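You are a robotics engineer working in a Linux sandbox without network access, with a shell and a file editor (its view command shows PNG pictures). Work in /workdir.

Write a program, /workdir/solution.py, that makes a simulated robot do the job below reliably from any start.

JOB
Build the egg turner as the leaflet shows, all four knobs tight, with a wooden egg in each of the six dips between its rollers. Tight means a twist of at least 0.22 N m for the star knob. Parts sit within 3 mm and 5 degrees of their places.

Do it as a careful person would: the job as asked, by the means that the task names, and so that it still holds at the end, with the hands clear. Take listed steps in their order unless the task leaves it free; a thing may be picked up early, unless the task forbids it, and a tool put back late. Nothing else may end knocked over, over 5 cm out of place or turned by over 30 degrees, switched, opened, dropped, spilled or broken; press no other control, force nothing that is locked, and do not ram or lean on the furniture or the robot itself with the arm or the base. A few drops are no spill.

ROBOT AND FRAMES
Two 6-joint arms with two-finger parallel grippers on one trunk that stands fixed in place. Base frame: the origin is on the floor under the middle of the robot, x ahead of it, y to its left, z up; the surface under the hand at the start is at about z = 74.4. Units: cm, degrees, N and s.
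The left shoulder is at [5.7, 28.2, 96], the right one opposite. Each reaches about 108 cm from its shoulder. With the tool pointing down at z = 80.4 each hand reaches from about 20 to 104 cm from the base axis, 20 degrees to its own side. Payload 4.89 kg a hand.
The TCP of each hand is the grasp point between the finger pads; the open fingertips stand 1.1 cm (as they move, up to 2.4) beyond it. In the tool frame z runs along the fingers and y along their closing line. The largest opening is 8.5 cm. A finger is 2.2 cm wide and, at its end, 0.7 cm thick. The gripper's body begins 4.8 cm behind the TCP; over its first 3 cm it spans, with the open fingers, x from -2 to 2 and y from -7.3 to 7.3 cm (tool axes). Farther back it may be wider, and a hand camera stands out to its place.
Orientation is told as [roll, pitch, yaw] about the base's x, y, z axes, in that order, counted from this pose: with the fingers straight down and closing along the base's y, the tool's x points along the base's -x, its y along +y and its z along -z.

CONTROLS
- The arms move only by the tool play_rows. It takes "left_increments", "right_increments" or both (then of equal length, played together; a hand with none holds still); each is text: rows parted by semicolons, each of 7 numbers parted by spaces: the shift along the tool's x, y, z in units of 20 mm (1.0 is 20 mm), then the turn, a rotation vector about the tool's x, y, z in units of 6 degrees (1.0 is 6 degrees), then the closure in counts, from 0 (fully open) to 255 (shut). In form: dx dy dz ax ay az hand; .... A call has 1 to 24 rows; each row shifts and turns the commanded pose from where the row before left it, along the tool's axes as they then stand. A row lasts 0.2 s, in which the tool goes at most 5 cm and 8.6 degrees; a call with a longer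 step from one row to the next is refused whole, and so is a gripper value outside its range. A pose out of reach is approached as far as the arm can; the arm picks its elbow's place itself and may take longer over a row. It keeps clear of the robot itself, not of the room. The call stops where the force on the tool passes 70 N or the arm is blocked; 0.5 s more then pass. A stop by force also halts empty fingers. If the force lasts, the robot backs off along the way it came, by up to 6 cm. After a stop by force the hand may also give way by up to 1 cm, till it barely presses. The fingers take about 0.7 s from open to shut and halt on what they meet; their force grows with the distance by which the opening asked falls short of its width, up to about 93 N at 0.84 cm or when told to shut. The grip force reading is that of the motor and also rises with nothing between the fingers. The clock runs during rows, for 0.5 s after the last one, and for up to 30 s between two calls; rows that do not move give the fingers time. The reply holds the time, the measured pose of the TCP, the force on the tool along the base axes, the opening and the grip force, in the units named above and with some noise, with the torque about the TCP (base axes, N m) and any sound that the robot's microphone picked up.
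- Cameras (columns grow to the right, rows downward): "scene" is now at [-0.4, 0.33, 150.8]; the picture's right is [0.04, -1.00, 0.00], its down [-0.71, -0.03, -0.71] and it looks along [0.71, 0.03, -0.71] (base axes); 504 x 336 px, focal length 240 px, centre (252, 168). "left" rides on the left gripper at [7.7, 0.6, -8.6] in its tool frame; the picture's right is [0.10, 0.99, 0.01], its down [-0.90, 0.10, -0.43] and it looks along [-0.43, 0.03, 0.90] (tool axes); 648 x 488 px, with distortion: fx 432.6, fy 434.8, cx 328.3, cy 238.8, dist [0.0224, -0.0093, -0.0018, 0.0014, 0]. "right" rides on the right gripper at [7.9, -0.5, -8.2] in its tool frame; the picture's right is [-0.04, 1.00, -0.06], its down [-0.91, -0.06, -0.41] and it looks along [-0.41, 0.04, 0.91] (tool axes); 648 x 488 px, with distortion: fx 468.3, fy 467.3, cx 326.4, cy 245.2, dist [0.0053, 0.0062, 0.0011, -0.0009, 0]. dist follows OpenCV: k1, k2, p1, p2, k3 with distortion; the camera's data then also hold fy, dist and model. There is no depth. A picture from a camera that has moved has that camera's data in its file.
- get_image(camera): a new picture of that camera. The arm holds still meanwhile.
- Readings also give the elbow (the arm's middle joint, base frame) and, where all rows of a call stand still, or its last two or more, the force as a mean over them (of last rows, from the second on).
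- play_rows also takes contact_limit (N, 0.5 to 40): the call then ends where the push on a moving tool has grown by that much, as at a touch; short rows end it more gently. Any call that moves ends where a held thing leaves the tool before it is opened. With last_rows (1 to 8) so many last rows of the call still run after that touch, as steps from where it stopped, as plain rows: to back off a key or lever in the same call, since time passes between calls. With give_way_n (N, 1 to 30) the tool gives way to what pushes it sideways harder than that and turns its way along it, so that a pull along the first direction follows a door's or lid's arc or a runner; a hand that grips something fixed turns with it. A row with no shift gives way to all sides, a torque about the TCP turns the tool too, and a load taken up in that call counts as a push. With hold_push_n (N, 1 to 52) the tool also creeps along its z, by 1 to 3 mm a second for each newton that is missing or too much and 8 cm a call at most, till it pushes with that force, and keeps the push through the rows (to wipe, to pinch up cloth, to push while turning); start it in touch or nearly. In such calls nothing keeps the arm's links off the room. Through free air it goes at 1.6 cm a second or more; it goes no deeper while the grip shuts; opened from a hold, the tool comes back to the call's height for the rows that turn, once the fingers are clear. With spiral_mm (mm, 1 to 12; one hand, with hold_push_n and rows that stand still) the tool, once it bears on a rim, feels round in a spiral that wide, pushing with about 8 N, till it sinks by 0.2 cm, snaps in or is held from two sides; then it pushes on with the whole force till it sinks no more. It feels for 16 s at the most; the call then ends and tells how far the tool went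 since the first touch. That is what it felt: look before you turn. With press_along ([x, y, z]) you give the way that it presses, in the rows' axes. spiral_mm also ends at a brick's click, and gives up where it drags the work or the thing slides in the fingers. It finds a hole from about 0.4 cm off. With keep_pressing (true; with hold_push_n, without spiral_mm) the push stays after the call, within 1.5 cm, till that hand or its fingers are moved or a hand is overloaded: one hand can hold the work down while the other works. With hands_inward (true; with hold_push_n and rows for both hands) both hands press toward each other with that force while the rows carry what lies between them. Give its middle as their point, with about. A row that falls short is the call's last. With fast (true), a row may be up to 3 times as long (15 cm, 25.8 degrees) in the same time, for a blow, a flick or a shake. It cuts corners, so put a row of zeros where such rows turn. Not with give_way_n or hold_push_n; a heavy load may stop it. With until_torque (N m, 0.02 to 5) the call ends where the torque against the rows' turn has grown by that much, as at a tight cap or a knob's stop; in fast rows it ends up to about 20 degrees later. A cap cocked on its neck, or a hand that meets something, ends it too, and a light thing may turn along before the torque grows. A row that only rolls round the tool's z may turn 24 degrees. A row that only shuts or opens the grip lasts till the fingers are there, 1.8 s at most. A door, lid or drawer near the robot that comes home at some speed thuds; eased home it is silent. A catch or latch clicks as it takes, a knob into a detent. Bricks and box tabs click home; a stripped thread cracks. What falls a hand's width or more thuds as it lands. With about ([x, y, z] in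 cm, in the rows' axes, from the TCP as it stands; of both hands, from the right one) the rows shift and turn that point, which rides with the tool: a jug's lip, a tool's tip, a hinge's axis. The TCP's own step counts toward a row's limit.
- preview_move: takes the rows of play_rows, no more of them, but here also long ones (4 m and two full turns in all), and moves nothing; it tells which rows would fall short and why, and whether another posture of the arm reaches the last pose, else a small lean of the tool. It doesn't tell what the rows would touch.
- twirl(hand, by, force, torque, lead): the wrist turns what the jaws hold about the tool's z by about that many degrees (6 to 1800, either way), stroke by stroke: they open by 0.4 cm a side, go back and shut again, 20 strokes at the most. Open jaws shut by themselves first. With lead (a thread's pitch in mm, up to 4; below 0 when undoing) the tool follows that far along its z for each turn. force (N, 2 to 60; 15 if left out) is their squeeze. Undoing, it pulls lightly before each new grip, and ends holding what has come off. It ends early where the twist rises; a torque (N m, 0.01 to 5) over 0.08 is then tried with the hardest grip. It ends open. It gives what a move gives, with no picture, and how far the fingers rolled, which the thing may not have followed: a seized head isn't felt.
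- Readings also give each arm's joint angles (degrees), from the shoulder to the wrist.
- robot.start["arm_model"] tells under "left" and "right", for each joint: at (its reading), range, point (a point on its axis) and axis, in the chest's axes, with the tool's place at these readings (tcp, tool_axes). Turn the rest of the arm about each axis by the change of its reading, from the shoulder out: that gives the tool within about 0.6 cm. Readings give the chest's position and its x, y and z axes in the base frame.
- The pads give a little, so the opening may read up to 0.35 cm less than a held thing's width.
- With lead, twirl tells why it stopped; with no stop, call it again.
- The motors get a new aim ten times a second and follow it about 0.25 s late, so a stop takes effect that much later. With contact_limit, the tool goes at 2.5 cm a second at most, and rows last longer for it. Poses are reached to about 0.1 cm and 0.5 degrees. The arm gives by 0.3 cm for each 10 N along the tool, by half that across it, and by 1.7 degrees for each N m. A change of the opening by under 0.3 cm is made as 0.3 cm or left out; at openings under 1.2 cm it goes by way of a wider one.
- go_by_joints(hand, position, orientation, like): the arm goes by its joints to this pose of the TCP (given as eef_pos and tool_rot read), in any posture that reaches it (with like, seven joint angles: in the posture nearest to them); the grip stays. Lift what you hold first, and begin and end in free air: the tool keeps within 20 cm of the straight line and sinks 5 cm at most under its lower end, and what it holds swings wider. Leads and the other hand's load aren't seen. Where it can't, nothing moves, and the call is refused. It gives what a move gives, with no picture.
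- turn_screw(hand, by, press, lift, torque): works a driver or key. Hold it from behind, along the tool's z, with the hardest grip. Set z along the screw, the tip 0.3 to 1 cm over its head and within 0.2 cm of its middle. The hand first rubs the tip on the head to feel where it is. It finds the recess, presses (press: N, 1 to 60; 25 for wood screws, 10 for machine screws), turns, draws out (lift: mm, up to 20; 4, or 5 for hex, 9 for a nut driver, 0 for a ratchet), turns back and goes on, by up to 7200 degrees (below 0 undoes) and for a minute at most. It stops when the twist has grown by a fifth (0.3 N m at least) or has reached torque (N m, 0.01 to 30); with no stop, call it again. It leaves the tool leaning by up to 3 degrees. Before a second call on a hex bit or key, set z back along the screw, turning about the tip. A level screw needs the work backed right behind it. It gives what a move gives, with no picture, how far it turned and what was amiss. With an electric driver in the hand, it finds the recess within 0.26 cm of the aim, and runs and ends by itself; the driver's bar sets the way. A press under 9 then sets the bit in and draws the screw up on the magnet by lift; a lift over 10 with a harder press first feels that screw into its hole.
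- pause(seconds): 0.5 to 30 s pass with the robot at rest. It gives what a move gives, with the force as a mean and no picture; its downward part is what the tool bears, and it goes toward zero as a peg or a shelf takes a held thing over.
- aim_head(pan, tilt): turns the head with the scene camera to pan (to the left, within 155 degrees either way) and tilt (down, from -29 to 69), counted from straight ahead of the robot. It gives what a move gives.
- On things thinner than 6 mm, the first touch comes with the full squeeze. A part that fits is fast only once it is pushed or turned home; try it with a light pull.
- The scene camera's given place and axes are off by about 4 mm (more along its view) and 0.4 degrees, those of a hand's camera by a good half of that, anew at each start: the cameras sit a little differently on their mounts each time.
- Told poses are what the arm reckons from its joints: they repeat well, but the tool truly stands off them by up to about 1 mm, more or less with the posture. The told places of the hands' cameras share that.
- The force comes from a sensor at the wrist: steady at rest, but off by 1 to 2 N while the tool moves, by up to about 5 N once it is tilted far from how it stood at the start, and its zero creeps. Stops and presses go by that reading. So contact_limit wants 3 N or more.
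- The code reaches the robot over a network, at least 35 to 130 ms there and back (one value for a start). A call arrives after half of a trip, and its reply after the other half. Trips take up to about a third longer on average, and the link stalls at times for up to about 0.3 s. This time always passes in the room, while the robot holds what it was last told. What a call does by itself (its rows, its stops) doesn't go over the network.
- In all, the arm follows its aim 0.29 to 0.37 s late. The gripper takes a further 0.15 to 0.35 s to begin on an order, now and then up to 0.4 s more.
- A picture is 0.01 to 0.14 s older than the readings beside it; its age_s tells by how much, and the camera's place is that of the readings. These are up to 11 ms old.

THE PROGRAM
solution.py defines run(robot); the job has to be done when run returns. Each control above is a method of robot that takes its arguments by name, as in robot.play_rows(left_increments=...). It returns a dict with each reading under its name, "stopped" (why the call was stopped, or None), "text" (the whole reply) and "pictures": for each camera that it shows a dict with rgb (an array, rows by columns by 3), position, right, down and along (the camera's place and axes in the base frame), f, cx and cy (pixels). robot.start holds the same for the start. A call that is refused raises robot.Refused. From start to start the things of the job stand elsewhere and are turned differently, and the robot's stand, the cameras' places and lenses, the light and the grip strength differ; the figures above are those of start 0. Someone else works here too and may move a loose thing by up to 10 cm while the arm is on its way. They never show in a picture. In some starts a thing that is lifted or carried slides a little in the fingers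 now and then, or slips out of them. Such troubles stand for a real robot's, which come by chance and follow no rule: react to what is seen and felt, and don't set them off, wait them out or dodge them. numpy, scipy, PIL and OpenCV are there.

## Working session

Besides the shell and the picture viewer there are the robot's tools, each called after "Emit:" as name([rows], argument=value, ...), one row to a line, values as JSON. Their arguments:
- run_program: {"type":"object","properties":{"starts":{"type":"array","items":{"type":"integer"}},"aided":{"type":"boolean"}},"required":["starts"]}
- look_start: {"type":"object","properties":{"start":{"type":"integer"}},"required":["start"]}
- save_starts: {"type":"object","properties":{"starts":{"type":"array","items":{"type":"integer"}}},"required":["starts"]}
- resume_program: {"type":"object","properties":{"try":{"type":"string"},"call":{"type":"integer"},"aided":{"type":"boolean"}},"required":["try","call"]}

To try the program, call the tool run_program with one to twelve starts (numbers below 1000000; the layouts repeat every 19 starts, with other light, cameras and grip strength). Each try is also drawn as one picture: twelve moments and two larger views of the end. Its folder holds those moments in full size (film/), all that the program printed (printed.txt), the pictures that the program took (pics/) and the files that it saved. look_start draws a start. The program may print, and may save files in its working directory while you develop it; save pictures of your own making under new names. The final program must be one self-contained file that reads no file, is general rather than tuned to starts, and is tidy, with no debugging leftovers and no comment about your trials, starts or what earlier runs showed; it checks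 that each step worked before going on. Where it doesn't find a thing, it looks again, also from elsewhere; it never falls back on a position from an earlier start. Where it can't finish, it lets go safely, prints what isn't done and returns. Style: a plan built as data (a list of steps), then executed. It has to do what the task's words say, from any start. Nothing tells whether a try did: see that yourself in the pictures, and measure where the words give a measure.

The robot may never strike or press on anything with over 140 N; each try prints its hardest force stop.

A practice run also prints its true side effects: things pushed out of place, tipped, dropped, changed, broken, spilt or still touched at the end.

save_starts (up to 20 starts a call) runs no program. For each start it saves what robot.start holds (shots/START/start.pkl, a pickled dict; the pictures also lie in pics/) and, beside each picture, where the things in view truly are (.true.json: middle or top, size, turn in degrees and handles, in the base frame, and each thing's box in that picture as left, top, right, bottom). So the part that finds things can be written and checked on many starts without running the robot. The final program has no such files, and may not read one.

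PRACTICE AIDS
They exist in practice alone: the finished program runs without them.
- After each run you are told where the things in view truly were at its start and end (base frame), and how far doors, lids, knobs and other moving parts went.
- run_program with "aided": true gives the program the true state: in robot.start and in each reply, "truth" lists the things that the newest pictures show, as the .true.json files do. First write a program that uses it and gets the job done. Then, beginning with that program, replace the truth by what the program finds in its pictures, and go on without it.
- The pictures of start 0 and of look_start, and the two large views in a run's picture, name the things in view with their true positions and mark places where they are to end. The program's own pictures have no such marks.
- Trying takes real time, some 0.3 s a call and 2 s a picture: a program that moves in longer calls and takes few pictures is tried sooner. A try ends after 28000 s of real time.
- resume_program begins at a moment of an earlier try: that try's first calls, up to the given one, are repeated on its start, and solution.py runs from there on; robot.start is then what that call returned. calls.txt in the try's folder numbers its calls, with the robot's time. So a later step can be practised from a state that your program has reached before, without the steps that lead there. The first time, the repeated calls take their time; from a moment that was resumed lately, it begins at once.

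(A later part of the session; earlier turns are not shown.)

```bash
cd /workdir && cat src/50_bench.py src/60_holds.py
```

```text
# ---------------------------------------------------------------- what is where

@dataclass(eq=False)
class Thing:
    kind: Kind
    pose: np.ndarray

    def shape(self):
        return self.kind.shape.moved(self.pose)

    def middle(self):
        corners = self.kind.shape.corners()
        return carry(self.pose, (corners.min(0) + corners.max(0)) / 2)

    def overlaps(self, other):
        """Whether two finds are of one and the same thing."""
        return all((np.abs(carry(turn(yaw=-yaw_of(pose)), other.middle() - self.middle())[:2]) < self.kind.room).all()
                   for pose in (self.pose, other.pose))


def best_views(views, shape, pose, number):
    """The views that show most of the shape."""
    points = carry(pose, shape.edges[:, :3])[None]
    return sorted(views, key=lambda view: -sample(view.clear, view.project(points)).mean()
                  + 0.005 * np.linalg.norm(place_of(view.pose - pose)))[:number]


class Bench:
    """What is known of the table and the things on it."""

    def __init__(self):
        self.scale = 1.0
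        self.kit = make_kit(self.scale)
        self.board = None
        self.back = None     # the x beyond which the leaflet stands
        self.bare = None     # a map of the distance to anything but bare table
        self.inland = None   # a map of the distance to the table's edge
        self.loose = []      # things on the table, in the base frame
        self.seated = {}     # parts by their seats, in the board's frame

    @property
    def table(self):
        return self.board[2, 3]

    @property
    def front(self):
        """The middle of the board's near edge, with x pointing across the board."""
        return min((self.board @ turn(yaw=yaw) @ shift(-11.4 * self.scale) for yaw in (90, -90)),
                   key=lambda pose: pose[0, 3])

    def sized(self, seat):
        return shift(*(self.scale * np.array(seat[:3]))) @ turn(yaw=seat[3])

    def place(self, seat):
        return self.board @ self.sized(seat)

    def seated_shape(self):
        return sum((thing.shape() for thing in self.seated.values()), Shape())

    def obstacles(self, without=None):
        built = (self.kit["board"].shape + self.seated_shape()).bulk().moved(self.board)
        built += block(3, 30, -40, 40, 3, 35).moved(shift(self.back, self.board[1, 3], self.table))
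        return sum((thing.shape().bulk() for thing in self.loose if thing is not without), built)

    def find_board(self, views, height):
        """Search the views for the board; tells whether it is there."""
        kind = self.kit["board"]
        shape = kind.shape + self.seated_shape()
        slack = kind.slack if self.board is not None else (1, 1, 0.5, 0, 0, 3, 0.05)
        fits = [fit_shape(shape, pose @ change, views, slack, (24, 12, 6, 3, 2))
                for pose in itertools.islice(likely_poses(kind, views, height), 3) for change in kind.tries]
        fits = [fit for fit in fits if fit.count > 100 and fit.support > 0.7]
        if fits:
            fit = max(fits, key=lambda fit: fit.support)
            self.board = fit.pose
            self.resize(fit.scale)
        return bool(fits)

    def resize(self, factor):
        self.scale *= factor
        if factor != 1:
            self.kit = make_kit(self.scale)

    def calibrate(self, camera, views, board_top):
        """Learn a camera's seat and the kit's size from views of the board, whose top has been felt."""
        for spans in ((16, 8, 4, 3), (4, 3, 2)):
            fit = fit_shape(self.kit["board"].shape, at_height(self.board, board_top - BOARD_TOP * self.scale),
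                            views, (1, 1, 0, 0, 0, 3, 0.05, 0.3, 0.3, 0.3, 0.4, 0.4, 0.4), spans)
            self.board, camera.seat = fit.pose, camera.seat @ fit.seat
            self.resize(fit.scale)
        if fit.support < 0.7:
            raise Trouble("the views of the board do not agree")

    def track_board(self, views):
        """Follow the board's small moves. The parts on it help to find it, but have some play."""
        own, seated = self.kit["board"].shape, self.seated_shape()
        for spans in ((10, 5, 3), (40, 20, 10, 5, 3)):
            whole = fit_shape(own + seated, self.board, views, (0.1, 0.1, 0, 0, 0, 0.5), spans)
            if whole.support > 0.6:
                start = whole.pose if apart(whole.pose, self.board) > 0.2 else self.board
                fit = fit_shape(own + seated.bulk(), start, views, (0.03, 0.03, 0, 0, 0, 0.1), (6, 3, 2))
                note("board", whole.support, fit.support, fit.count, inv(self.board) @ fit.pose)
                self.board = fit.pose
                return
        raise Trouble("the board is not where it was")

    def search(self, kind, views, known, height, pitches, slack):
        """Fit a kind, lying on any face, wherever the views show its colours and nothing is known yet."""
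        def possible(pose):
            thing = Thing(kind, pose)
            middle = thing.middle()[None]
            return on_map(self.inland, middle) > 0 and around.distance(middle) > 0.2 and not any(map(thing.overlaps, known))

        around, size = self.obstacles(), np.abs(kind.shape.corners()).max()
        places = (pose for pose in likely_poses(kind, views, self.table + kind.rest + height)
                  if possible(pose @ kind.tries[0]))
        for pose in itertools.islice(places, kind.number - len(known) + 3):
            near = best_views(views, kind.shape, pose @ kind.tries[0], 3)
            starts = [pose @ turn(pitch=pitch) @ change for change in kind.tries for pitch in pitches]
            for lie in [turn(), *kind.falls]:
                fit = max((fit_shape(kind.shape, start @ lie, near[:2], slack, (12, 5, 2), start) for start in starts),
                          key=lambda fit: fit.support)
                if fit.support > 0.45 and possible(fit.pose):
                    hiding = around.near(place_of(fit.pose), size + 3).moved(inv(fit.pose))
                    fit = fit_shape(kind.shape + hiding, fit.pose, near, slack, (4, 2), fit.axes)
                    yield fit.support * fit.count / (fit.count + 8) - 0.02 * (lie[2, 2] < 1), Thing(kind, fit.pose)

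    def find(self, kind, views):
        """Enter the loose things of a kind: first those that lie on the table, then any that lean on others."""
        def surest(least):
            things = list(seated)
            for score, thing in sorted(finds, key=lambda pair: -pair[0]):
                if score > least and len(things) < kind.number and not any(map(thing.overlaps, things)):
                    things.append(thing)
                    thing.score = score
            return things

        self.loose = [thing for thing in self.loose if thing.kind is not kind]
        seated = [Thing(kind, self.board @ thing.pose) for thing in self.seated.values() if thing.kind is kind]
        if len(seated) == kind.number:
            return
        finds = list(self.search(kind, views, seated, 0, [0], kind.slack))
        free = np.maximum(kind.slack, (1, 1, 1, 0 if kind.rolls else 5, 5, 5))
        for height in (0, 2, 4):
            if len(surest(0.8)) < kind.number and (kind.falls or kind.rolls):
                finds += [(score - 0.06, thing)
                          for score, thing in self.search(kind, views, surest(0.8), height, [-7, 0, 7], free)]
        self.scored = finds
        self.loose += surest(0.6)[len(seated):]

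    def take_stock(self, views):
        """Map the table and find the loose things on it."""
        bare = cv2.medianBlur(np.max([values for values, _ in map_layers(views, TABLE, self.table)], 0), 3) > 0.5
        self.bare = depth_inside(bare)
        _, labels, sizes, _ = cv2.connectedComponentsWithStats(np.uint8(self.bare > 1))
        cells = np.argwhere((labels > 0) & (sizes[labels, cv2.CC_STAT_AREA] > 100 / CELL ** 2))
        top = cv2.fillConvexPoly(np.zeros(bare.shape, np.uint8), cv2.convexHull(np.int32(cells[:, ::-1])), 1)
        self.inland = depth_inside(cv2.dilate(top, np.ones((9, 9))))
        self.loose = []
        for kind in self.kit.values():
            if kind.name != "board":
                self.find(kind, views)


def depth_inside(mask):
    return CELL * cv2.distanceTransform(np.uint8(mask), cv2.DIST_L2, 5)


def on_map(layer, points):
    return sample(layer, ((points[..., :2] - MAP[0, 0]) / CELL)[None, :, ::-1])[0]


# ---------------------------------------------------------------- choosing a hold

@dataclass
class Grip:
    """A way to take a part, in the part's frame."""
    x: float
    z: float         # x and z give the point between the pads
    yaw: float       # at 0 the fingers close across the part, with the camera toward its -x
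    width: float
    depth: float     # how far the fingertips pass the point
    floor: float     # how far under the point their corners may get when the hand leans
    cost: float = 0.0
    drop: float = 0.0  # how far over its seat the part is let go, to keep the fingers clear

    def tool(self, scale, lean):
        sine, cosine = np.sin(np.radians(abs(lean))), np.cos(np.radians(lean))
        depth = min(self.depth, (scale * self.floor - 1.1 * sine) / cosine)
        return (shift(scale * self.x, 0, scale * self.z) @ turn(0, -lean, self.yaw)
                @ shift(z=tip_length(scale * self.width) - depth) @ DOWN)


@dataclass
class Hold:
    """A part, the hand that takes it, and how."""
    arm: Arm
    thing: Thing
    tool: np.ndarray   # the tool's pose in the part's frame
    width: float
    opening: float     # of the fingers as they come and go
    yaw: float         # by which the part is turned at its goal
    drop: float
    cost: float

    def tool_at(self, goal):
        return goal @ turn(yaw=self.yaw) @ self.tool


def gripper_points(opening):
    """Points on the outside of the fingers, the gripper and its camera, in the tool frame."""
    half, tip = opening / 2, tip_length(opening)
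    outline = [(1.1, half, tip), (1.1, half + 0.7, tip), (1.1, half + 1.5, tip - 0.7),
               (1.1, half + 1.6, tip - 2.0), (1.1, half + 1.8, tip - 3.4), (2.0, half + 2.4, tip - 4.8),
               (2.0, half / 2 + 5.2, -4.8), (2.0, 2.5, -4.8), (2.0, 0.0, -4.8)]
    fingers = [(x, side * y, z) for width, y, z in outline for x in (-width, 0, width) for side in (-1, 1)]
    return np.array(fingers + list(itertools.product(np.arange(-8, 11.1, 1.0), (-2, 0, 2), (-8.0, -11.0))))


def choose_hold(bench, arms, step, things, goal, turns):
    """The easiest way to bring one of the things to the goal, or None."""
    def usable(arm, tool, height):
        return arm.reaches(tool) and arm.reaches(raised(tool, height))

    holds = []
    for arm, grip, lean in itertools.product(arms, step.grips, range(-36, 37, 6)):
        tool, width = grip.tool(bench.scale, lean), bench.scale * grip.width
        yaws = [yaw for yaw in turns
                if all(usable(arm, goal @ turn(yaw=yaw - swept) @ tool, step.hover) for swept in step.sweep)]
        for thing in things if yaws else ():
            if usable(arm, levelled(thing.pose) @ tool, 2.5):
                for yaw, gap in itertools.product(yaws, (0.3, 0.55)):
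                    spin = abs(arm.posture(goal @ turn(yaw=yaw) @ tool)[1][3])
                    cost = grip.cost + turns[yaw] + (lean / 20) ** 2 + (spin / 200) ** 2 - gap
                    holds.append(Hold(arm, thing, tool, width, width + 2 * gap, yaw, grip.drop, cost))

    best, others = None, {thing: bench.obstacles(without=thing) for thing in things}
    for hold in sorted(holds, key=lambda hold: hold.cost):
        if best and hold.cost >= best.cost:
            break
        points = gripper_points(hold.opening)
        taking = carry(levelled(hold.thing.pose) @ hold.tool, points)
        leaving = carry(raised(hold.tool_at(goal), hold.drop), points)
        for room in (others[hold.thing].distance(taking), others[hold.thing].distance(leaving)):
            hold.cost += 0.5 * ramp(room, 0.8, 0.3) + 8 * ramp(room, 0.3, -0.5)
        if not best or hold.cost < best.cost:
            best = hold
    return best


def choose_stroke(bench, arm, grip, knob):
    """The tool's poses, in the knob's frame, for the longest clockwise stroke that the arm can make."""
    obstacles, points = bench.obstacles(), gripper_points(grip.width + 1.2)
    choices = itertools.product((180, 120, 60), range(0, 43, 6), range(0, 360, 60))
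    for span, lean, yaw in sorted(choices, key=lambda choice: choice[1] - choice[0] / 6):
        tool = turn(yaw=yaw) @ grip.tool(bench.scale, lean)
        stroke = [turn(yaw=-angle) @ tool for angle in np.linspace(0, span, span // 60 * 7 + 1)]
        if all(arm.reaches(knob @ pose) and (knob @ pose)[0, 0] < 0.5 for pose in stroke) and all(
                obstacles.distance(carry(knob @ pose, points)) > 0.3 for pose in stroke):
            return stroke, span
    raise Trouble("the knob is out of reach")
```

```bash
cd /workdir && cat src/70_job.py src/80_plan.py; cat tmp/hook.py mk.py
```

```text
# ---------------------------------------------------------------- the job

def stance(x, y, z, lean=0.0, yaw=0.0):
    return shift(x, y, z) @ turn(0, -lean, yaw) @ DOWN


class Job:
    """The robot at work."""

    def __init__(self, robot):
        self.link = Link(robot)
        self.arms = [Arm(self.link, name) for name in ("left", "right")]
        self.bench = Bench()
        self.hold = None

    # moving about

    def other(self, arm):
        return self.arms[arm is self.arms[0]]

    def park(self, arm):
        """Take the hand out of the way, to where its camera overlooks the board."""
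        rest = stance(49, 41 * arm.side, 104, 46, -46 * arm.side)
        if apart(arm.aim, rest) > 1:
            arm.go(*self.route(arm, rest))

    def route(self, arm, target):
        """Waypoints that lead over everything on the table and swing clear of the leaflet."""
        if self.bench.back is None:
            return [target]
        points = gripper_points(arm.asked)
        if self.hold and self.hold.arm is arm:
            points = np.vstack([points, carry(inv(self.hold.tool), self.hold.thing.kind.shape.corners())])
        clear = self.bench.table + 11.5 * self.bench.scale
        start, end = (raised(pose, max(0, clear - carry(pose, points)[:, 2].min())) for pose in (arm.aim, target))
        if np.linalg.norm(rotation_vector(inv(start) @ end)) < 3 and apart(start, end) < 3:
            return [start, end, target]
        limit = self.bench.back - np.linalg.norm(points[:, :2], axis=1).max()
        return [start, *(shift(min(0, limit - pose[0, 3])) @ pose for pose in (start, end)), end, target]

    def travel(self, arm, target):
        self.park(self.other(arm))
        arm.go(*self.route(arm, target), step=3.0 if self.hold else 4.5)

    def look_from(self, arm, poses):
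        views = []
        for pose in poses:
            self.travel(arm, pose)
            views.append(arm.look())
        return views

    def overview(self, arm):
        return self.look_from(arm, [stance(x, arm.side * y, 112, lean) for x, y, lean in OVERVIEW])

    # getting to know the table

    def touch_board(self, arm):
        """The height of the board's top, felt with shut fingers."""
        spot = self.bench.front @ stance(3.5, 1.0 * arm.side, BOARD_TOP + tip_length(0))
        spot = arm.within_reach(raised(spot, 3))
        arm.asked = 0
        self.travel(arm, spot)
        if not arm.feel(raised(spot, -5.5), 4, step=0.15):
            raise Trouble("the board was not felt where it was seen")
        top = arm.pose[2, 3] - tip_length(0)
        arm.go(raised(spot, 8))
        arm.asked = WIDE_OPEN
        return top

    def survey(self):
        """Find the board, learn both cameras on it, and find the loose things."""
        bench, views = self.bench, []
        for arm in self.arms[::-1]:
            arm.asked = WIDE_OPEN
            wide = self.overview(arm)
            arm.camera.table = table_colour(wide)
            if not bench.find_board(wide[-2:], TABLE_HEIGHT if bench.board is None else bench.table):
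                raise Trouble("the base board was not found")
            self.bench.back = bench.board[0, 3] + 11.4 * bench.scale
            top = self.touch_board(arm)
            close = self.look_from(arm, [bench.front @ stance(x, arm.side * y, 26, lean, arm.side * yaw)
                                         for x, y, lean, yaw in BOARD_VIEWS])
            bench.calibrate(arm.camera, wide[-2:] + close, top)
            views += wide + close
        self.take_stock(views)

    def take_stock(self, views):
        bench = self.bench
        bench.loose = [thing for kind in bench.kit.values() if kind.name != "board"
                       for thing in bench.find(kind, views)]
        bench.bare = bench.bare_table(views)

    # taking and placing

    def follow(self, thing, view):
        """Update a loose thing's pose from a view; tells how far it was off."""
        fit = fit_shape(thing.kind.shape, thing.pose, [view], np.array(thing.kind.slack) / 8)
        note("follow", thing.kind.name, fit.support, fit.count, inv(thing.pose) @ fit.pose)
        if fit.support < 0.45:
            raise Trouble(f"the {thing.kind.name} is no longer where it was")
        off, thing.pose = apart(fit.pose, thing.pose), fit.pose
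        return off

    def take(self, step, hold):
        arm, thing = hold.arm, hold.thing

        def grasp():
            return levelled(thing.pose) @ hold.tool

        arm.asked = WIDE_OPEN
        self.travel(arm, raised(grasp(), 11))
        self.follow(thing, arm.look())
        arm.asked = hold.opening
        arm.go(raised(grasp(), 11), raised(grasp(), 3.5), step=1.5)
        self.follow(thing, arm.look())
        arm.go(raised(grasp(), 3.0))
        if arm.feel(grasp(), 6, step=0.35):
            raise Trouble(f"the fingers met something beside the {thing.kind.name}")
        width = arm.grip(hold.width - step.squeeze)
        note("width", width, hold.width, arm.reading("grasp_force"))
        if abs(width + 0.1 - hold.width) > 0.3:
            raise Trouble(f"the {thing.kind.name} was not gripped")
        self.hold = hold
        self.bench.loose.remove(thing)
        arm.go(raised(arm.aim, 3), step=0.8)

    def check_hold(self, view, slack):
        """Fit the held part in a view; gives its move in the tool frame."""
        hold = self.hold
        shape = hold.thing.kind.shape.moved(inv(hold.tool))
        fit = fit_shape(shape, hold.arm.pose, [view], slack)
        note("in hand", fit.support, fit.count, inv(hold.arm.pose) @ fit.pose)
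        view.cover([carry(fit.pose, shape.corners())])
        return inv(hold.arm.pose) @ fit.pose

    def line_up(self, step, seat):
        """Bring the held part over its seat, by views that show both."""
        hold, bench = self.hold, self.bench
        arm = hold.arm

        def over(height):
            return raised(hold.tool_at(bench.place(seat)), height)

        aside = 3 * unit(over(0)[:3, 0] * [1, 1, 0])
        self.travel(arm, shift(*aside * (aside[0] < 1.5)) @ over(17 - seat[2]))
        side_view = self.other(arm).look()
        side_view.cover([carry(arm.pose, np.vstack([gripper_points(arm.opening), gripper_points(WIDE_OPEN) - [0, 0, 15]]))])
        tilt = rotation_vector(self.check_hold(side_view, (0.1, 0.1, 0.1, 0, 2, 0)))[1]
        if step.kind not in ("knob", "egg"):
            hold.tool = hold.tool @ turn(pitch=-tilt)
        view = arm.look()
        note("   own", inv(arm.pose) @ fit_shape(hold.thing.kind.shape.moved(inv(hold.tool)), arm.pose, [view], (0.1, 0.02, 0.03, 0, 2, 0.1)).pose)
        hold.tool = hold.tool @ inv(self.check_hold(view, (0.1, 0.02, 0.02, 0, 0, 0)))
        bench.track_board([view])
        arm.go(over(14 - seat[2]), over(step.hover * bench.scale), step=1.5)
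        hold.tool = hold.tool @ inv(self.check_hold(arm.look(), (0.1, 0.02, 0.02, 0, 0, 0)))
        arm.go(over(step.hover * bench.scale))

    def lower(self, step, seat):
        arm, home = self.hold.arm, self.hold.tool_at(self.bench.place(seat))
        touched = arm.feel(raised(home, self.hold.drop or -0.4), 5, step=0.2)
        short = arm.pose[2, 3] - home[2, 3]
        note("lowered", touched, short, arm.reading("ft_force"), arm.reading("ft_torque"))
        if short > 0.25 + self.hold.drop:
            raise Trouble(f"the {step.kind} stopped {short:.1f} cm short of its seat")

    def start_thread(self, step, seat):
        """Set the knob on its stud and turn it until a light pull shows that it has caught."""
        hold, arm = self.hold, self.hold.arm
        for x, y in [(0, 0), *(0.2 * ring(6)[[0, 3, 1, 4, 2, 5]])]:
            stud = self.bench.place(seat) @ shift(x, y)
            arm.go(hold.tool_at(raised(stud, 1.5)))
            free = arm.reading("ft_force")[2]
            arm.feel(hold.tool_at(raised(stud, 0.4)), 4, step=0.1)
            height = (arm.aim - hold.tool_at(stud))[2, 3]
            note("touch", height, arm.reading("ft_force")[2] - free)
            arm.play([hold.tool_at(stud @ shift(z=height - 0.08) @ turn(yaw=-7.5 * k)) for k in range(9)])
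            note("turned", (arm.pose - hold.tool_at(stud))[2, 3], arm.reading("ft_force")[2] - free)
            arm.play([at_height(arm.aim, arm.pose[2, 3] + 0.14)])
            note("pull", (arm.pose - hold.tool_at(stud))[2, 3], arm.reading("ft_force")[2] - free)
            if arm.reading("ft_force")[2] < free - 1.5:
                arm.play([raised(arm.aim, -0.14)])
                return
            arm.feel(raised(arm.aim, 0.6), 4, step=0.1)
        raise Trouble("the knob does not catch on its stud")

    def screw_on(self, step, seat):
        """Run the knob down stroke by stroke, and tighten it by the torque at the wrist."""
        self.start_thread(step, seat)
        hold, arm = self.hold, self.hold.arm
        hold.opening = hold.width + 1.2
        knob = levelled(arm.pose @ inv(hold.tool))
        stroke, span = choose_stroke(self.bench, arm, step.grips[0], knob)
        note("stroke", span, stroke[0] @ DOWN)
        arm.grip(hold.opening)
        arm.go(raised(arm.aim, 2), raised(knob @ stroke[0], 2), knob @ stroke[0], step=1.0)
        for turned in range(0, 3600, span):
            poses = [raised(knob @ pose, -min(0.75, THREAD_LEAD * turned / 360)) for pose in stroke]
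            if turned:
                arm.grip(hold.opening)
                arm.play(poses[:-1:2][::-1], fast=True)
            free = arm.reading("ft_torque")[2]
            width = arm.grip(hold.width - step.squeeze)
            if width < hold.width - 0.4:
                raise Trouble("the knob is off its stud")
            if arm.play(poses[1:], until_torque=0.12):
                note("stop", turned, arm.reading("ft_torque")[2] - free, arm.reading("ft_force"), width)
            while arm.reading("ft_torque")[2] - free < TIGHT and rotation_vector(arm.aim @ inv(poses[-1]))[2] > 1:
                arm.play([knob @ turn(yaw=-3) @ inv(knob) @ arm.aim])
                note("   torque", arm.reading("ft_torque")[2] - free)
            if arm.reading("ft_torque")[2] - free >= TIGHT:
                note("tight", turned, arm.reading("ft_torque")[2] - free, arm.reading("ft_force"), arm.opening)
                hold.yaw = yaw_of(inv(self.bench.place(seat)) @ arm.pose @ inv(stroke[0]))
                return
        raise Trouble("the knob does not get tight")

    def let_go(self):
        arm = self.hold.arm
        arm.grip(self.hold.opening)
        self.hold = None
        arm.go(raised(arm.aim, 4), step=1.0)

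    def inspect(self, kind, seat, guess, views):
        """Enter the part as seated if the views show it in its seat."""
        bench = self.bench
        bench.seated[seat] = Thing(kind, inv(bench.board) @ guess)
        bench.track_board(views[:1])
        thing = bench.seated.pop(seat)
        around = (bench.kit["board"].shape + bench.seated_shape()).bulk().moved(inv(thing.pose))
        fit = fit_shape(kind.shape + around, bench.board @ thing.pose, views, (0.2, 0.2, 0.2, 0, kind.slack[4] + 0.5, kind.slack[5]))
        off = inv(bench.board @ thing.pose) @ fit.pose
        note("seated", kind.name, fit.support, fit.count, off)
        bench.seated[seat] = Thing(kind, thing.pose @ off)

    def draw_board(self):
        """Draw the board toward the robot by the rail in the hand, as far as the table is bare."""
        bench, arm = self.bench, self.hold.arm
        across = np.linspace(-16, 16, 65) * bench.scale
        way = 0.5
        while way < LONGEST_DRAW and on_map(bench.bare, carry(bench.front, [(-way - 0.5, y, 0) for y in across])).min() > 0.1:
            way += 0.1
        move = shift(*(-way * bench.front[:3, 0]))
        note("draw", way, arm.feel(move @ arm.aim, 20, step=0.4), arm.reading("ft_force"))
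        bench.board = move @ bench.board

    def mount(self, step, seat):
        bench = self.bench
        kind = bench.kit[step.kind]
        things = [thing for thing in bench.loose if thing.kind is kind]
        hold = choose_hold(bench, self.arms, step, things, bench.place(seat), step.turns)
        if not hold:
            raise Trouble(f"no {kind.name} can be brought there")
        note("hold", kind.name, seat, hold.arm.name, hold.tool @ DOWN, hold.yaw, hold.opening - hold.width, hold.cost)
        self.take(step, hold)
        self.line_up(step, seat)
        step.lower(self, step, seat)
        if not bench.seated:
            self.draw_board()
        self.let_go()
        hold.arm.asked = WIDE_OPEN
        hold.arm.go(raised(hold.arm.aim, 5), step=1.5)
        views = [hold.arm.look(), self.other(hold.arm).look()]
        views[1].cover([carry(hold.arm.pose, np.vstack([gripper_points(WIDE_OPEN), gripper_points(WIDE_OPEN) - [0, 0, 15]]))])
        self.inspect(kind, seat, bench.place(seat) @ turn(yaw=hold.yaw), views)


# ---------------------------------------------------------------- the plan

TABLE_HEIGHT = 74.4      # roughly; the true height is felt
LONGEST_DRAW = 4.2       # by which the board may be drawn nearer
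TIGHT = 0.38             # N m, well over the 0.22 that is asked
THREAD_LEAD = 0.1
OVERVIEW = [(56, 42, 0), (68, 52, 12), (66, 26, 12), (58, 5, 3)]      # x, y to the arm's side, lean
BOARD_VIEWS = [(-1, -4, 0, 70), (-5, 0, 8, 0), (2, 10, 5, -90)]       # the same from the board's front, and yaw


@dataclass
class Step:
    text: str
    kind: str
    seats: list        # x, y, z and yaw in the board's frame
    order: tuple       # the seats are filled in this direction (x and y of the base frame)
    grips: list
    squeeze: float     # by how much the opening asked falls short of the part's width
    turns: dict        # the turns at which the part fits its seat, and how much each is disliked
    hover: float       # the height over the seat at which the part is still free
    lower: callable = Job.lower
    sweep: tuple = (0,)


BOTH_WAYS = {0: 0.0, 180: 0.0}
ROWS = (PLAIN_ROW, POST_ROW)


def side_grips(costs, z, width, depth, floor, drop=0.0):
    """Grips across a long part, best with the camera over its nearer end."""
    return [Grip(end * x, z, yaw, width, depth, floor, cost + (1.5 if (end < 0) != (yaw == 0) else 0), drop)
            for x, cost in costs.items() for end in (-1, 1) for yaw in (0, 180)]


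PLAN = [
    Step("two rails over the studs", "rail", [(0, y, BOARD_TOP, 0) for y in ROWS], (1, 0),
         side_grips({7.6: 0, 11.4: 0.5, 5.2: 0.7, 1.0: 2}, 2.6, 1.8, 1.0, 1.3), 1.0, BOTH_WAYS, 6.3),
    Step("four rollers in the notches, wheels by the posts", "roller",
         [(x, ROLLER_ROW, AXLE_HEIGHT, 90) for x in NOTCHES], (0, -1),
         [Grip(x, 0, yaw, 3.63, 0.9, 1.4) for x in (-WAIST, WAIST) for yaw in (0, 180)], 0.8, {0: 0.0}, 3.2),
    Step("two keeper strips over the studs", "strip", [(0, y, RAIL_TOP, 0) for y in ROWS], (1, 0),
         side_grips({6.2: 0, 0.1: 2}, 0.55, 1.8, 0.35, 0.35, drop=0.6)
         + side_grips({13.0: 0.5}, 0.55, 1.8, 0.35, 0.35), 1.0, BOTH_WAYS, 2.7),
    Step("four star knobs, tight", "knob", [(x, y, STRIP_TOP, 0) for x in (-STUD_X, STUD_X) for y in ROWS], (-1, -2),
         [Grip(0, 1.8, yaw, 2.65, 0.65, 1.1) for yaw in range(0, 360, 60)], 0.5,
         dict.fromkeys(range(0, 360, 15), 0.0), 1.8, Job.screw_on, sweep=(0, 30, 60)),
    Step("the push bar in the posts", "bar", [(0, BAR_ROW, 6.3, 0)], (1, 0),
         side_grips({3.2: 0, 10.2: 0.8}, 0.6, 1.2, 0.45, 0.45)
         + [Grip(0, 2.3, yaw, 1.62, 0.5, 0.95, 1.0) for yaw in (90, -90)], 0.8, BOTH_WAYS, 2.0),
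    Step("an egg in each dip", "egg",
         [(x, ROLLER_ROW + y + 0.22, AXLE_HEIGHT + 1.7, 90) for x in (-6.2, 0, 6.2) for y in (-WAIST, WAIST)], (-4, -1),
         [Grip(-0.25, 0, yaw, 3.96, 0.85, 1.0, drop=1.05) for yaw in (0, 180)], 0.5, {0: 0.0, 180: 2.0}, 2.5),
]


def run(robot):
    job = Job(robot)
    job.survey()
    work(job)


def work(job):
    for step in PLAN:
        for seat in sorted(step.seats, key=lambda seat: job.bench.place(seat)[:2, 3] @ step.order):
            if seat not in job.bench.seated:
                job.mount(step, seat)

# ---- development only
import pickle as _pk, time as _tm, traceback as _tb, base64 as _b64, zlib as _zl
_loud=False; _truth=[]; _n=[0]; _calls=[0]; _job=[None]
def _fmt(a):
    if isinstance(a,np.ndarray) and a.shape==(4,4): return '<%.2f %.2f %.2f | %.2f %.2f %.2f>'%(*place_of(a),*Rotation.from_matrix(a[:3,:3]).as_euler('xyz',degrees=True))
    if isinstance(a,(float,np.floating)): return '%.2f'%a
    if isinstance(a,(list,tuple,np.ndarray)): return '['+' '.join(map(_fmt,a))+']'
    return str(a)
def note(*a): print('c%d v%d'%(_calls[0],_n[0]-1),*map(_fmt,a))
def _state(job):
    b=job.bench; h=job.hold
    return dict(scale=b.scale,board=b.board,loose=[(t.kind.name,t.pose) for t in b.loose],seated={k:(t.kind.name,t.pose) for k,t in b.seated.items()},
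        back=b.back,arms=[(a.camera.seat,a.camera.table,a.aim,a.asked) for a in job.arms],calls=_calls[0],n=_n[0],
        hold=h and dict(h.__dict__,arm=h.arm.name,thing=(h.thing.kind.name,h.thing.pose)))
def _restore(job,s):
    b=job.bench; b.resize(s['scale']); b.board=s['board']; b.loose=[Thing(b.kit[k],p) for k,p in s['loose']]
    b.seated={q:Thing(b.kit[k],p) for q,(k,p) in s['seated'].items()}; b.back=s['back']; b.bare=s.get('bare')
    if b.bare is not None: b.bare=b.bare.astype(np.float32)/20
    for a,(seat,table,aim,asked) in zip(job.arms,s['arms']): a.camera.seat,a.camera.table,a.aim,a.asked=seat,table,aim,asked
    _calls[0],_n[0]=s['calls'],s['n']; h=s['hold']
    if h: job.hold=Hold(**dict(h,arm=job.arms[h['arm']=='right'],thing=Thing(b.kit[h['thing'][0]],h['thing'][1])))
def _look(self):
    r=self.link.robot.get_image(camera=self.name); pic=r["pictures"][self.name]; _calls[0]+=1
    h=_job[0].hold; _truth[:]=r.get('truth') or []
    if h and _truth:
        P=h.arm.pose@inv(h.tool); c=[t for t in _truth if h.thing.kind.name in t['name'].split()]
        if c:
            t=min(c,key=lambda t:np.linalg.norm(t['centre']-place_of(P))); note('   truth held',t['centre'],t['tilt'],t['foot_top_z'],'mine',P)
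    v=View(pic,self.camera,self.pose,self.opening); v.id=_n[0]; _n[0]+=1
    d=dict(pic); d['rgb']=cv2.imencode('.png',d['rgb'])[1]
    _pk.dump(dict(pic=d,hand=self.name,tool=self.pose,opening=self.opening,seat=self.camera.seat,table=self.camera.table,state=_state(_job[0])),open('v%03d.pkl'%v.id,'wb'))
    return v
Arm.look=_look
_call=Link.call
def _counted(self,control,**k):
    _calls[0]+=1; r=_call(self,control,**k)
    extra=[l for l in r['text'].split('\n') if 'sound' in l.lower() or 'heard' in l.lower()]
    if (r['stopped'] and (_loud or 'contact_limit' not in k and 'until_torque' not in k)) or extra: note('REPLY',control,r['stopped'],extra)
    return r
Link.call=_counted
_init=Job.__init__
def _init2(self,robot): _init(self,robot); _job[0]=self
Job.__init__=_init2
def checkpoint(text=''):
    s=_state(_job[0]); b=_job[0].bench
    if getattr(b,'bare',None) is not None: s['bare']=np.clip(b.bare*20,0,255).astype('u1')
    _pk.dump(s,open('ck%d.pkl'%_calls[0],'wb')); note('== CHECKPOINT',text,'clock',_job[0].link.reply['clock'])
_mount=Job.mount
def _mount2(self,step,seat):
    checkpoint(step.kind); return _mount(self,step,seat)
Job.mount=_mount2
_w=work
def work(job):
    _w(job); checkpoint("end")
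#!/usr/bin/env python3
"""mk.py [--ck runs/X/ckN.pkl] [extra.py ...] : build a development solution.py"""
import sys,glob,base64,zlib
a=sys.argv[1:]; s=''.join(open(f).read() for f in sorted(glob.glob('/workdir/src/*.py')))+open('/workdir/tmp/hook.py').read()
if a and a[0]=='--ck':
    s+='\n_CK=%r\n'%base64.b64encode(zlib.compress(open(glob.glob(a[1])[0],'rb').read()))
    s+='def resumed(robot):\n    job=Job(robot); _restore(job,_pk.loads(_zl.decompress(_b64.b64decode(_CK)))); return job\n'
    s+='def run(robot):\n    work(resumed(robot))\n'; a=a[2:]
for f in a: s+='\n'+(open(f).read() if f.endswith('.py') else f+'\n')
open('/workdir/solution.py','w').write(s); compile(s,'solution.py','exec')
```

```bash
cd /workdir && ls runs | tail -40; ls runs/021_start4 | grep -v '^v[0-9]' | head -50; cat tmp/dev.py tmp/t7.py tmp/t11.py show.py tmp/ed.py
```

```text
010_start10
010_start11
010_start13
010_start14
010_start15
010_start2
010_start3
010_start4
010_start6
010_start8
010_start9
011_start0
012_start0
013_start0
014_start0
015_start0
016_start0
017_start0
018_start0
019_start0
020_start0
021_start1
021_start10
021_start11
021_start12
021_start2
021_start3
021_start4
021_start5
021_start6
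021_start7
021_start8
021_start9
022_start1
022_start11
022_start2
022_start3
022_start5
022_start7
023_start1
calls.txt
ck103.pkl
ck123.pkl
ck143.pkl
ck170.pkl
ck190.pkl
ck211.pkl
ck231.pkl
ck315.pkl
ck36.pkl
ck398.pkl
ck60.pkl
ck601.pkl
ck685.pkl
ck705.pkl
ck726.pkl
ck746.pkl
ck768.pkl
ck790.pkl
ck811.pkl
ck82.pkl
ck832.pkl
ck854.pkl
film
film.png
pics
printed.txt
solution.py
import glob,pickle,json,numpy as np,cv2,sys,os,re
np.set_printoptions(precision=3,suppress=True,linewidth=170)
exec(''.join(open(f).read() for f in sorted(glob.glob('/workdir/src/*.py'))))
def pklview(run,name,cam,h):
    d=pickle.load(open(glob.glob(f'/workdir/runs/{run}*')[0]+f'/{name}.pkl','rb')); r=d['read']
    return View(d,cam,shift(*r[h+'_eef_pos'])@turn(*r[h+'_tool_rot'])@DOWN,r[h+'_grip_width'])
def draw(view,items,k=1,span=3):
    im=cv2.resize((255*(view.rgb/255)**0.8*(0.6+0.4*view.clear[...,None])).astype('u1')[:,:,::-1],None,fx=k,fy=k,interpolation=cv2.INTER_CUBIC)
    for sh,pose in items:
        T=inv(view.pose)@pose; P,n,f,w=match_edges(view,sh,T,span)
        if not len(P): continue
        for a,b,c in zip(view.pixels(carry(T,P)),f,w):
            ok=c>.5 and np.linalg.norm(a-b)<span/2
            cv2.circle(im,tuple(((a+.5)*k*8-4).round().astype(int)),8,(0,255,0) if ok else (255,0,255),-1,cv2.LINE_AA,3)
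    return im[::-1,::-1].copy()
def grid(L,c,out='a.png'):
    L=list(L)
    while len(L)%c: L.append(L[0]*0)
    cv2.imwrite('/workdir/tmp/'+out,np.vstack([np.hstack(L[i:i+c]) for i in range(0,len(L),c)]))
def dimfit(build,d0,pose,views,s,slack,spans=(6,4,3,2,2),quiet=False):
    """fit named dimensions together with the pose"""
    from scipy.optimize import least_squares
    names=list(d0); d=np.array([d0[k] for k in names],float); slack=np.array(slack,float)
    for span in spans:
        sh=build(**dict(zip(names,d))).moved(np.eye(4),s); E=sh.edges
        J=np.array([(build(**dict(zip(names,d+1e-6*e))).edges[:,:3]*s-E[:,:3])/1e-6 for e in np.eye(len(d))])
        M=[]
        for v in views:
            P,n,f,w=match_edges(v,sh,inv(v.pose)@pose,span)
            idx=np.array([np.abs(E[:,:3]-p).sum(1).argmin() for p in P],int); M.append((P,n,f,w,J[:,idx]))
        def res(x):
            T=pose@twist(x[:6]*(slack>0))
            return np.concatenate([w*((v.pixels(carry(inv(v.pose)@T,P+np.tensordot(x[6:],j,1)))-f)*n).sum(1) for v,(P,n,f,w,j) in zip(views,M)]+[x[:6]*.1,x[6:]*1])
        r=least_squares(res,np.zeros(6+len(d)),loss='cauchy',f_scale=span/4)
        pose=pose@twist(r.x[:6]*(slack>0)); d=d+r.x[6:]
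    if not quiet: print({k:round(float(v),3) for k,v in zip(names,d)},place_of(pose),round(yaw_of(pose),2),'med',np.median(np.abs(r.fun)).round(2))
    return build(**dict(zip(names,d))).moved(np.eye(4),s),pose

def load(run,n,cams=None):
    """view n of a run folder (glob prefix); cams: dict hand->Camera to share, else the saved one"""
    folder=run if os.path.isdir(run) else (glob.glob(f'/workdir/runs/{run}')+glob.glob(f'/workdir/runs/{run}*'))[0]
    d=pickle.load(open(folder+'/v%03d.pkl'%n,'rb')); p=dict(d['pic']); p['rgb']=cv2.imdecode(p['rgb'],1)
    cam=cams[d['hand']] if cams else Camera(d['seat'],d['table'])
    v=View(p,cam,d['tool'],d['opening']); v.id=n; v.hand=d['hand']
    return v
def truth(s):
    return json.load(open(f'/workdir/shots/{s}/pics/000_scene.true.json'))['things']
def plain(v,k=1):
    return cv2.resize(v.rgb.astype('u1')[::-1,::-1,::-1].copy(),None,fx=k,fy=k,interpolation=cv2.INTER_AREA)
def fake_arms(s=0):
    class R: pass
    r=R(); r.start=pickle.load(open(f'/workdir/shots/{s}/start.pkl','rb')); link=Link(r)
    return Arm(link,'left'),Arm(link,'right')
_h=open('/workdir/tmp/hook.py').read(); exec(_h[:_h.index('def _look')])
def folder_of(run): return (glob.glob(f'/workdir/runs/{run}')+sorted(glob.glob(f'/workdir/runs/{run}*')))[0]
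_kits={}
def state(run,n):
    s=pickle.load(open(folder_of(run)+'/v%03d.pkl'%n,'rb'))['state']; b=Bench.__new__(Bench); b.scale=s['scale']
    if b.scale not in _kits: _kits[b.scale]=make_kit(b.scale)
    b.kit=_kits[b.scale]; b.board=s['board']; b.loose=[Thing(b.kit[k],p) for k,p in s['loose']]
    b.seated={q:Thing(b.kit[k],p) for q,(k,p) in s['seated'].items()}; b.held=s['hold']; return b
def overlay(run,n,k=1):
    v=load(run,n); b=state(run,n); items=[(t.kind.shape,t.pose) for t in b.loose]
    if b.board is not None: items.append((b.kit['board'].shape+b.seated_shape(),b.board))
    if b.held: items.append((b.kit[b.held['thing'][0]].shape,v.tool@inv(b.held['tool'])))
    im=draw(v,items,k); cv2.putText(im,str(n),(5,20),0,.7,(0,255,255),2); return im
exec(open('/workdir/tmp/dev.py').read())
import time
res=pickle.load(open('/workdir/tmp/cal010.pkl','rb'))
for s in map(int,sys.argv[1].split(',')):
    l,r,B,sc=res[s]; cams={'left':Camera(**l),'right':Camera(**r)}
    b=Bench(); b.board=B; b.resize(sc); arms=fake_arms(s)
    f=f'/workdir/tmp/loose{s}.pkl'
    if not os.path.exists(f):
        V=[load(f'010_start{s}',n,cams) for n in range(12)]
        pickle.dump(([(k.name,t.pose) for k in b.kit.values() if k.name!='board' for t in b.find(k,V)],b.bare_table(V)),open(f,'wb'))
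    L,bare=pickle.load(open(f,'rb')); b.loose=[Thing(b.kit[k],p) for k,p in L]
    way=.5
    while way < LONGEST_DRAW and on_map(bare, carry(b.front, [(-way - 0.5, y, 0) for y in np.linspace(-16, 16, 65) *sc])).min() > 0.1: way+=.1
    out=[]; t0=time.time()
    for step in PLAN:
        out.append('| '+step.kind)
        for seat in sorted(step.seats, key=lambda seat: b.place(seat)[:2, 3] @ step.order):
            things=[t for t in b.loose if t.kind.name==step.kind]
            h=choose_hold(b,arms,step,things,b.place(seat),step.turns)
            if h:
                b.loose.remove(h.thing); T=h.tool@DOWN
                out.append('%s%.0f/%.0f%s:%.1f'%(h.arm.name[0].upper(),abs(T[0,3]),np.degrees(np.arcsin(T[2,0])),'*' if step.turns[h.yaw] else '',h.cost))
            else: out.append('NONE')
            if not b.seated: b.board=shift(*(-way*b.front[:3,0]))@b.board
            b.seated[seat]=Thing(b.kit[step.kind],b.sized(seat))
    print(s,'draw %.1f'%way,' '.join(out),'t%.0f'%(time.time()-t0),flush=True)
exec(open('/workdir/tmp/dev.py').read())
import time
cv2.setNumThreads(1)
_find=Bench.find
def find(self,kind,views):
    t=time.time(); _find(self,kind,views); L=[x for x in self.loose if x.kind is kind]
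    def d(x):
        alt=[s for s,o in self.scored if o.overlaps(x) and (abs(o.pose[:3,0]@x.pose[:3,0]-1)>.3 if kind.rolls else o.pose[:3,2]@x.pose[:3,2]<.7)]
        odd=abs(x.pose[2,3]-self.table-kind.rest)>.4 or tilt_of(x.pose)>(8 if kind.rolls else .5)
        return '%.2f'%x.score+('/%.2f'%max(alt) if alt and max(alt)>x.score-.15 and kind.name!='egg' else '')+('(%.0f,%.0f z%.1f t%.0f)'%(*x.middle()[:2],x.middle()[2]-self.table,tilt_of(x.pose)) if odd or x.score<.75 else '')
    print('  ',kind.name,'%.0fs'%(time.time()-t),'' if len(L)==kind.number else 'MISSING',*map(d,L),flush=True)
Bench.find=find
for a in sys.argv[1:]:
    s,k=a.split(':'); run=f'022_start{s}'; n=sorted(int(re.findall(r'truth(\d+)',f)[0]) for f in glob.glob(folder_of(run)+'/truth*'))[int(k)]
    b=state(run,n); b.back=b.board[0,3]+11.4*b.scale; V=[load(run,n+i) for i in range(8)]; print(a)
    b.take_stock(V); pickle.dump([(t.kind.name,t.pose) for t in b.loose],open(f'/workdir/tmp/fall{s}_{k}.pkl','wb'))
    grid([draw(V[i],[(t.kind.shape,t.pose) for t in b.loose],1) for i in (1,6,7)],3,f'fall{s}_{k}.png')
#!/usr/bin/env python3
"""show.py run n,n,n [columns] [size] [p]"""
exec(open('/workdir/tmp/dev.py').read())
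a=sys.argv; ns=list(map(int,a[2].split(','))); c=int(a[3]) if len(a)>3 else 3; k=float(a[4]) if len(a)>4 else .8
ims=[plain(load(a[1],n),k) if len(a)>5 else overlay(a[1],n,k) for n in ns]
grid(ims,min(c,len(ns)))
import glob
def _f(n): return glob.glob(f'/workdir/src/{n}*.py')[0]
def rep(n,a,b):
    s=open(_f(n)).read(); assert s.count(a)==1,(s.count(a),a); open(_f(n),'w').write(s.replace(a,b))
def between(n,a,b,new):
    s=open(_f(n)).read(); i=s.index(a); j=s.index(b,i) if b else len(s); open(_f(n),'w').write(s[:i]+new+s[j:])
```

View /workdir/start0/pics/000_scene.png

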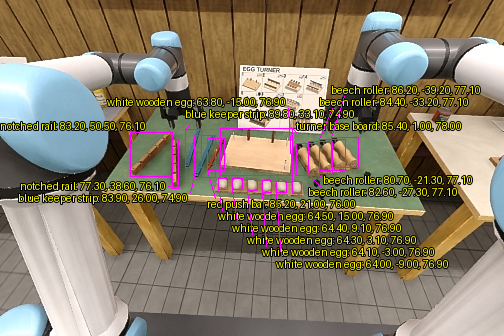

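View /workdir/tmp/fall3_1.png

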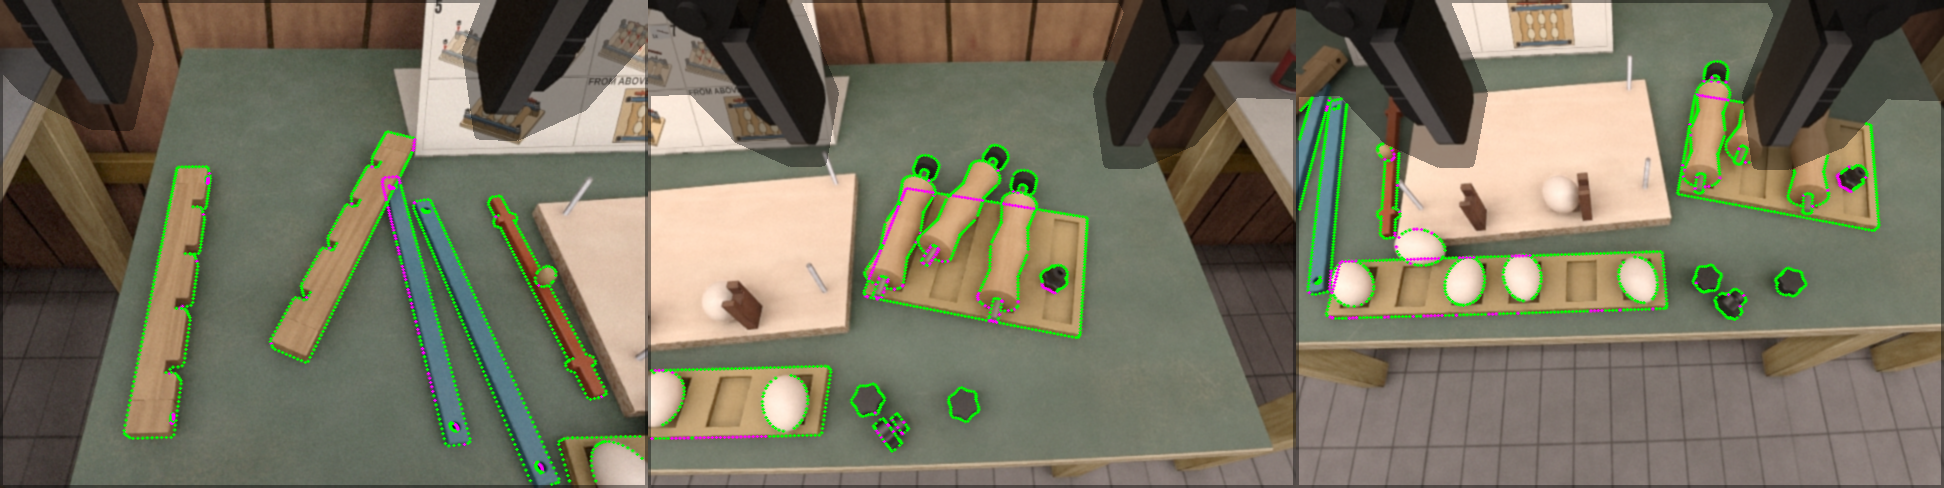

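```bash
cd /workdir && for d in runs/021_start*; do echo == $d; grep -n -E "REPLY|Trouble" $d/printed.txt | cut -c1-220 | head -8; done; sed -n '/^def work/,$p' runs/021_start4/solution.py | tail -30
```

```text
== runs/021_start1
== runs/021_start10
== runs/021_start11
== runs/021_start12
6:c47 v15 REPLY play_rows stopped in row 5 (left hand): the held thing left the tool; the commanded pose is now the measured one []
== runs/021_start2
== runs/021_start3
== runs/021_start4
87:c151 v50 REPLY play_rows stopped in row 4 (right hand): the held thing left the tool; the commanded pose is now the measured one []
== runs/021_start5
== runs/021_start6
6:c45 v15 REPLY play_rows stopped in row 7 (left hand): the held thing left the tool; the commanded pose is now the measured one []
14:c71 v25 REPLY play_rows stopped in row 4 (left hand): the held thing left the tool; the commanded pose is now the measured one []
== runs/021_start7
== runs/021_start8
== runs/021_start9

def recover(job):
    b=job.bench
    for arm in job.arms:
        if job.hold and job.hold.arm is arm and arm.opening>job.hold.width-.3:
            checkpoint('stuck'); arm.look(); job.other(arm).look(); raise SystemError('held')
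    job.hold=None
    for arm in job.arms:
        if arm.aim[2,3]<b.table+15: arm.go(raised(arm.aim,5))
        arm.asked=WIDE_OPEN
    V=[v for arm in job.arms for v in job.overview(arm)]
    b.find_board(V[2:4]+V[6:],b.table); job.take_stock(V); note('stock',[t.kind.name for t in b.loose])
def work(job):
    for step in PLAN:
        for seat in sorted(step.seats, key=lambda seat: job.bench.place(seat)[:2, 3] @ step.order):
            for k in range(3):
                try:
                    if seat not in job.bench.seated: job.mount(step, seat)
                    break
                except Trouble as t:
                    note('TROUBLE',t)
                    if 'can be brought' in str(t): return
                    try: recover(job)
                    except SystemError: return
    checkpoint('end')
_run=run
def run(robot):
    try: _run(robot)
    except Exception: print(_tb.format_exc()[-500:])
    print(' '*3000)
```

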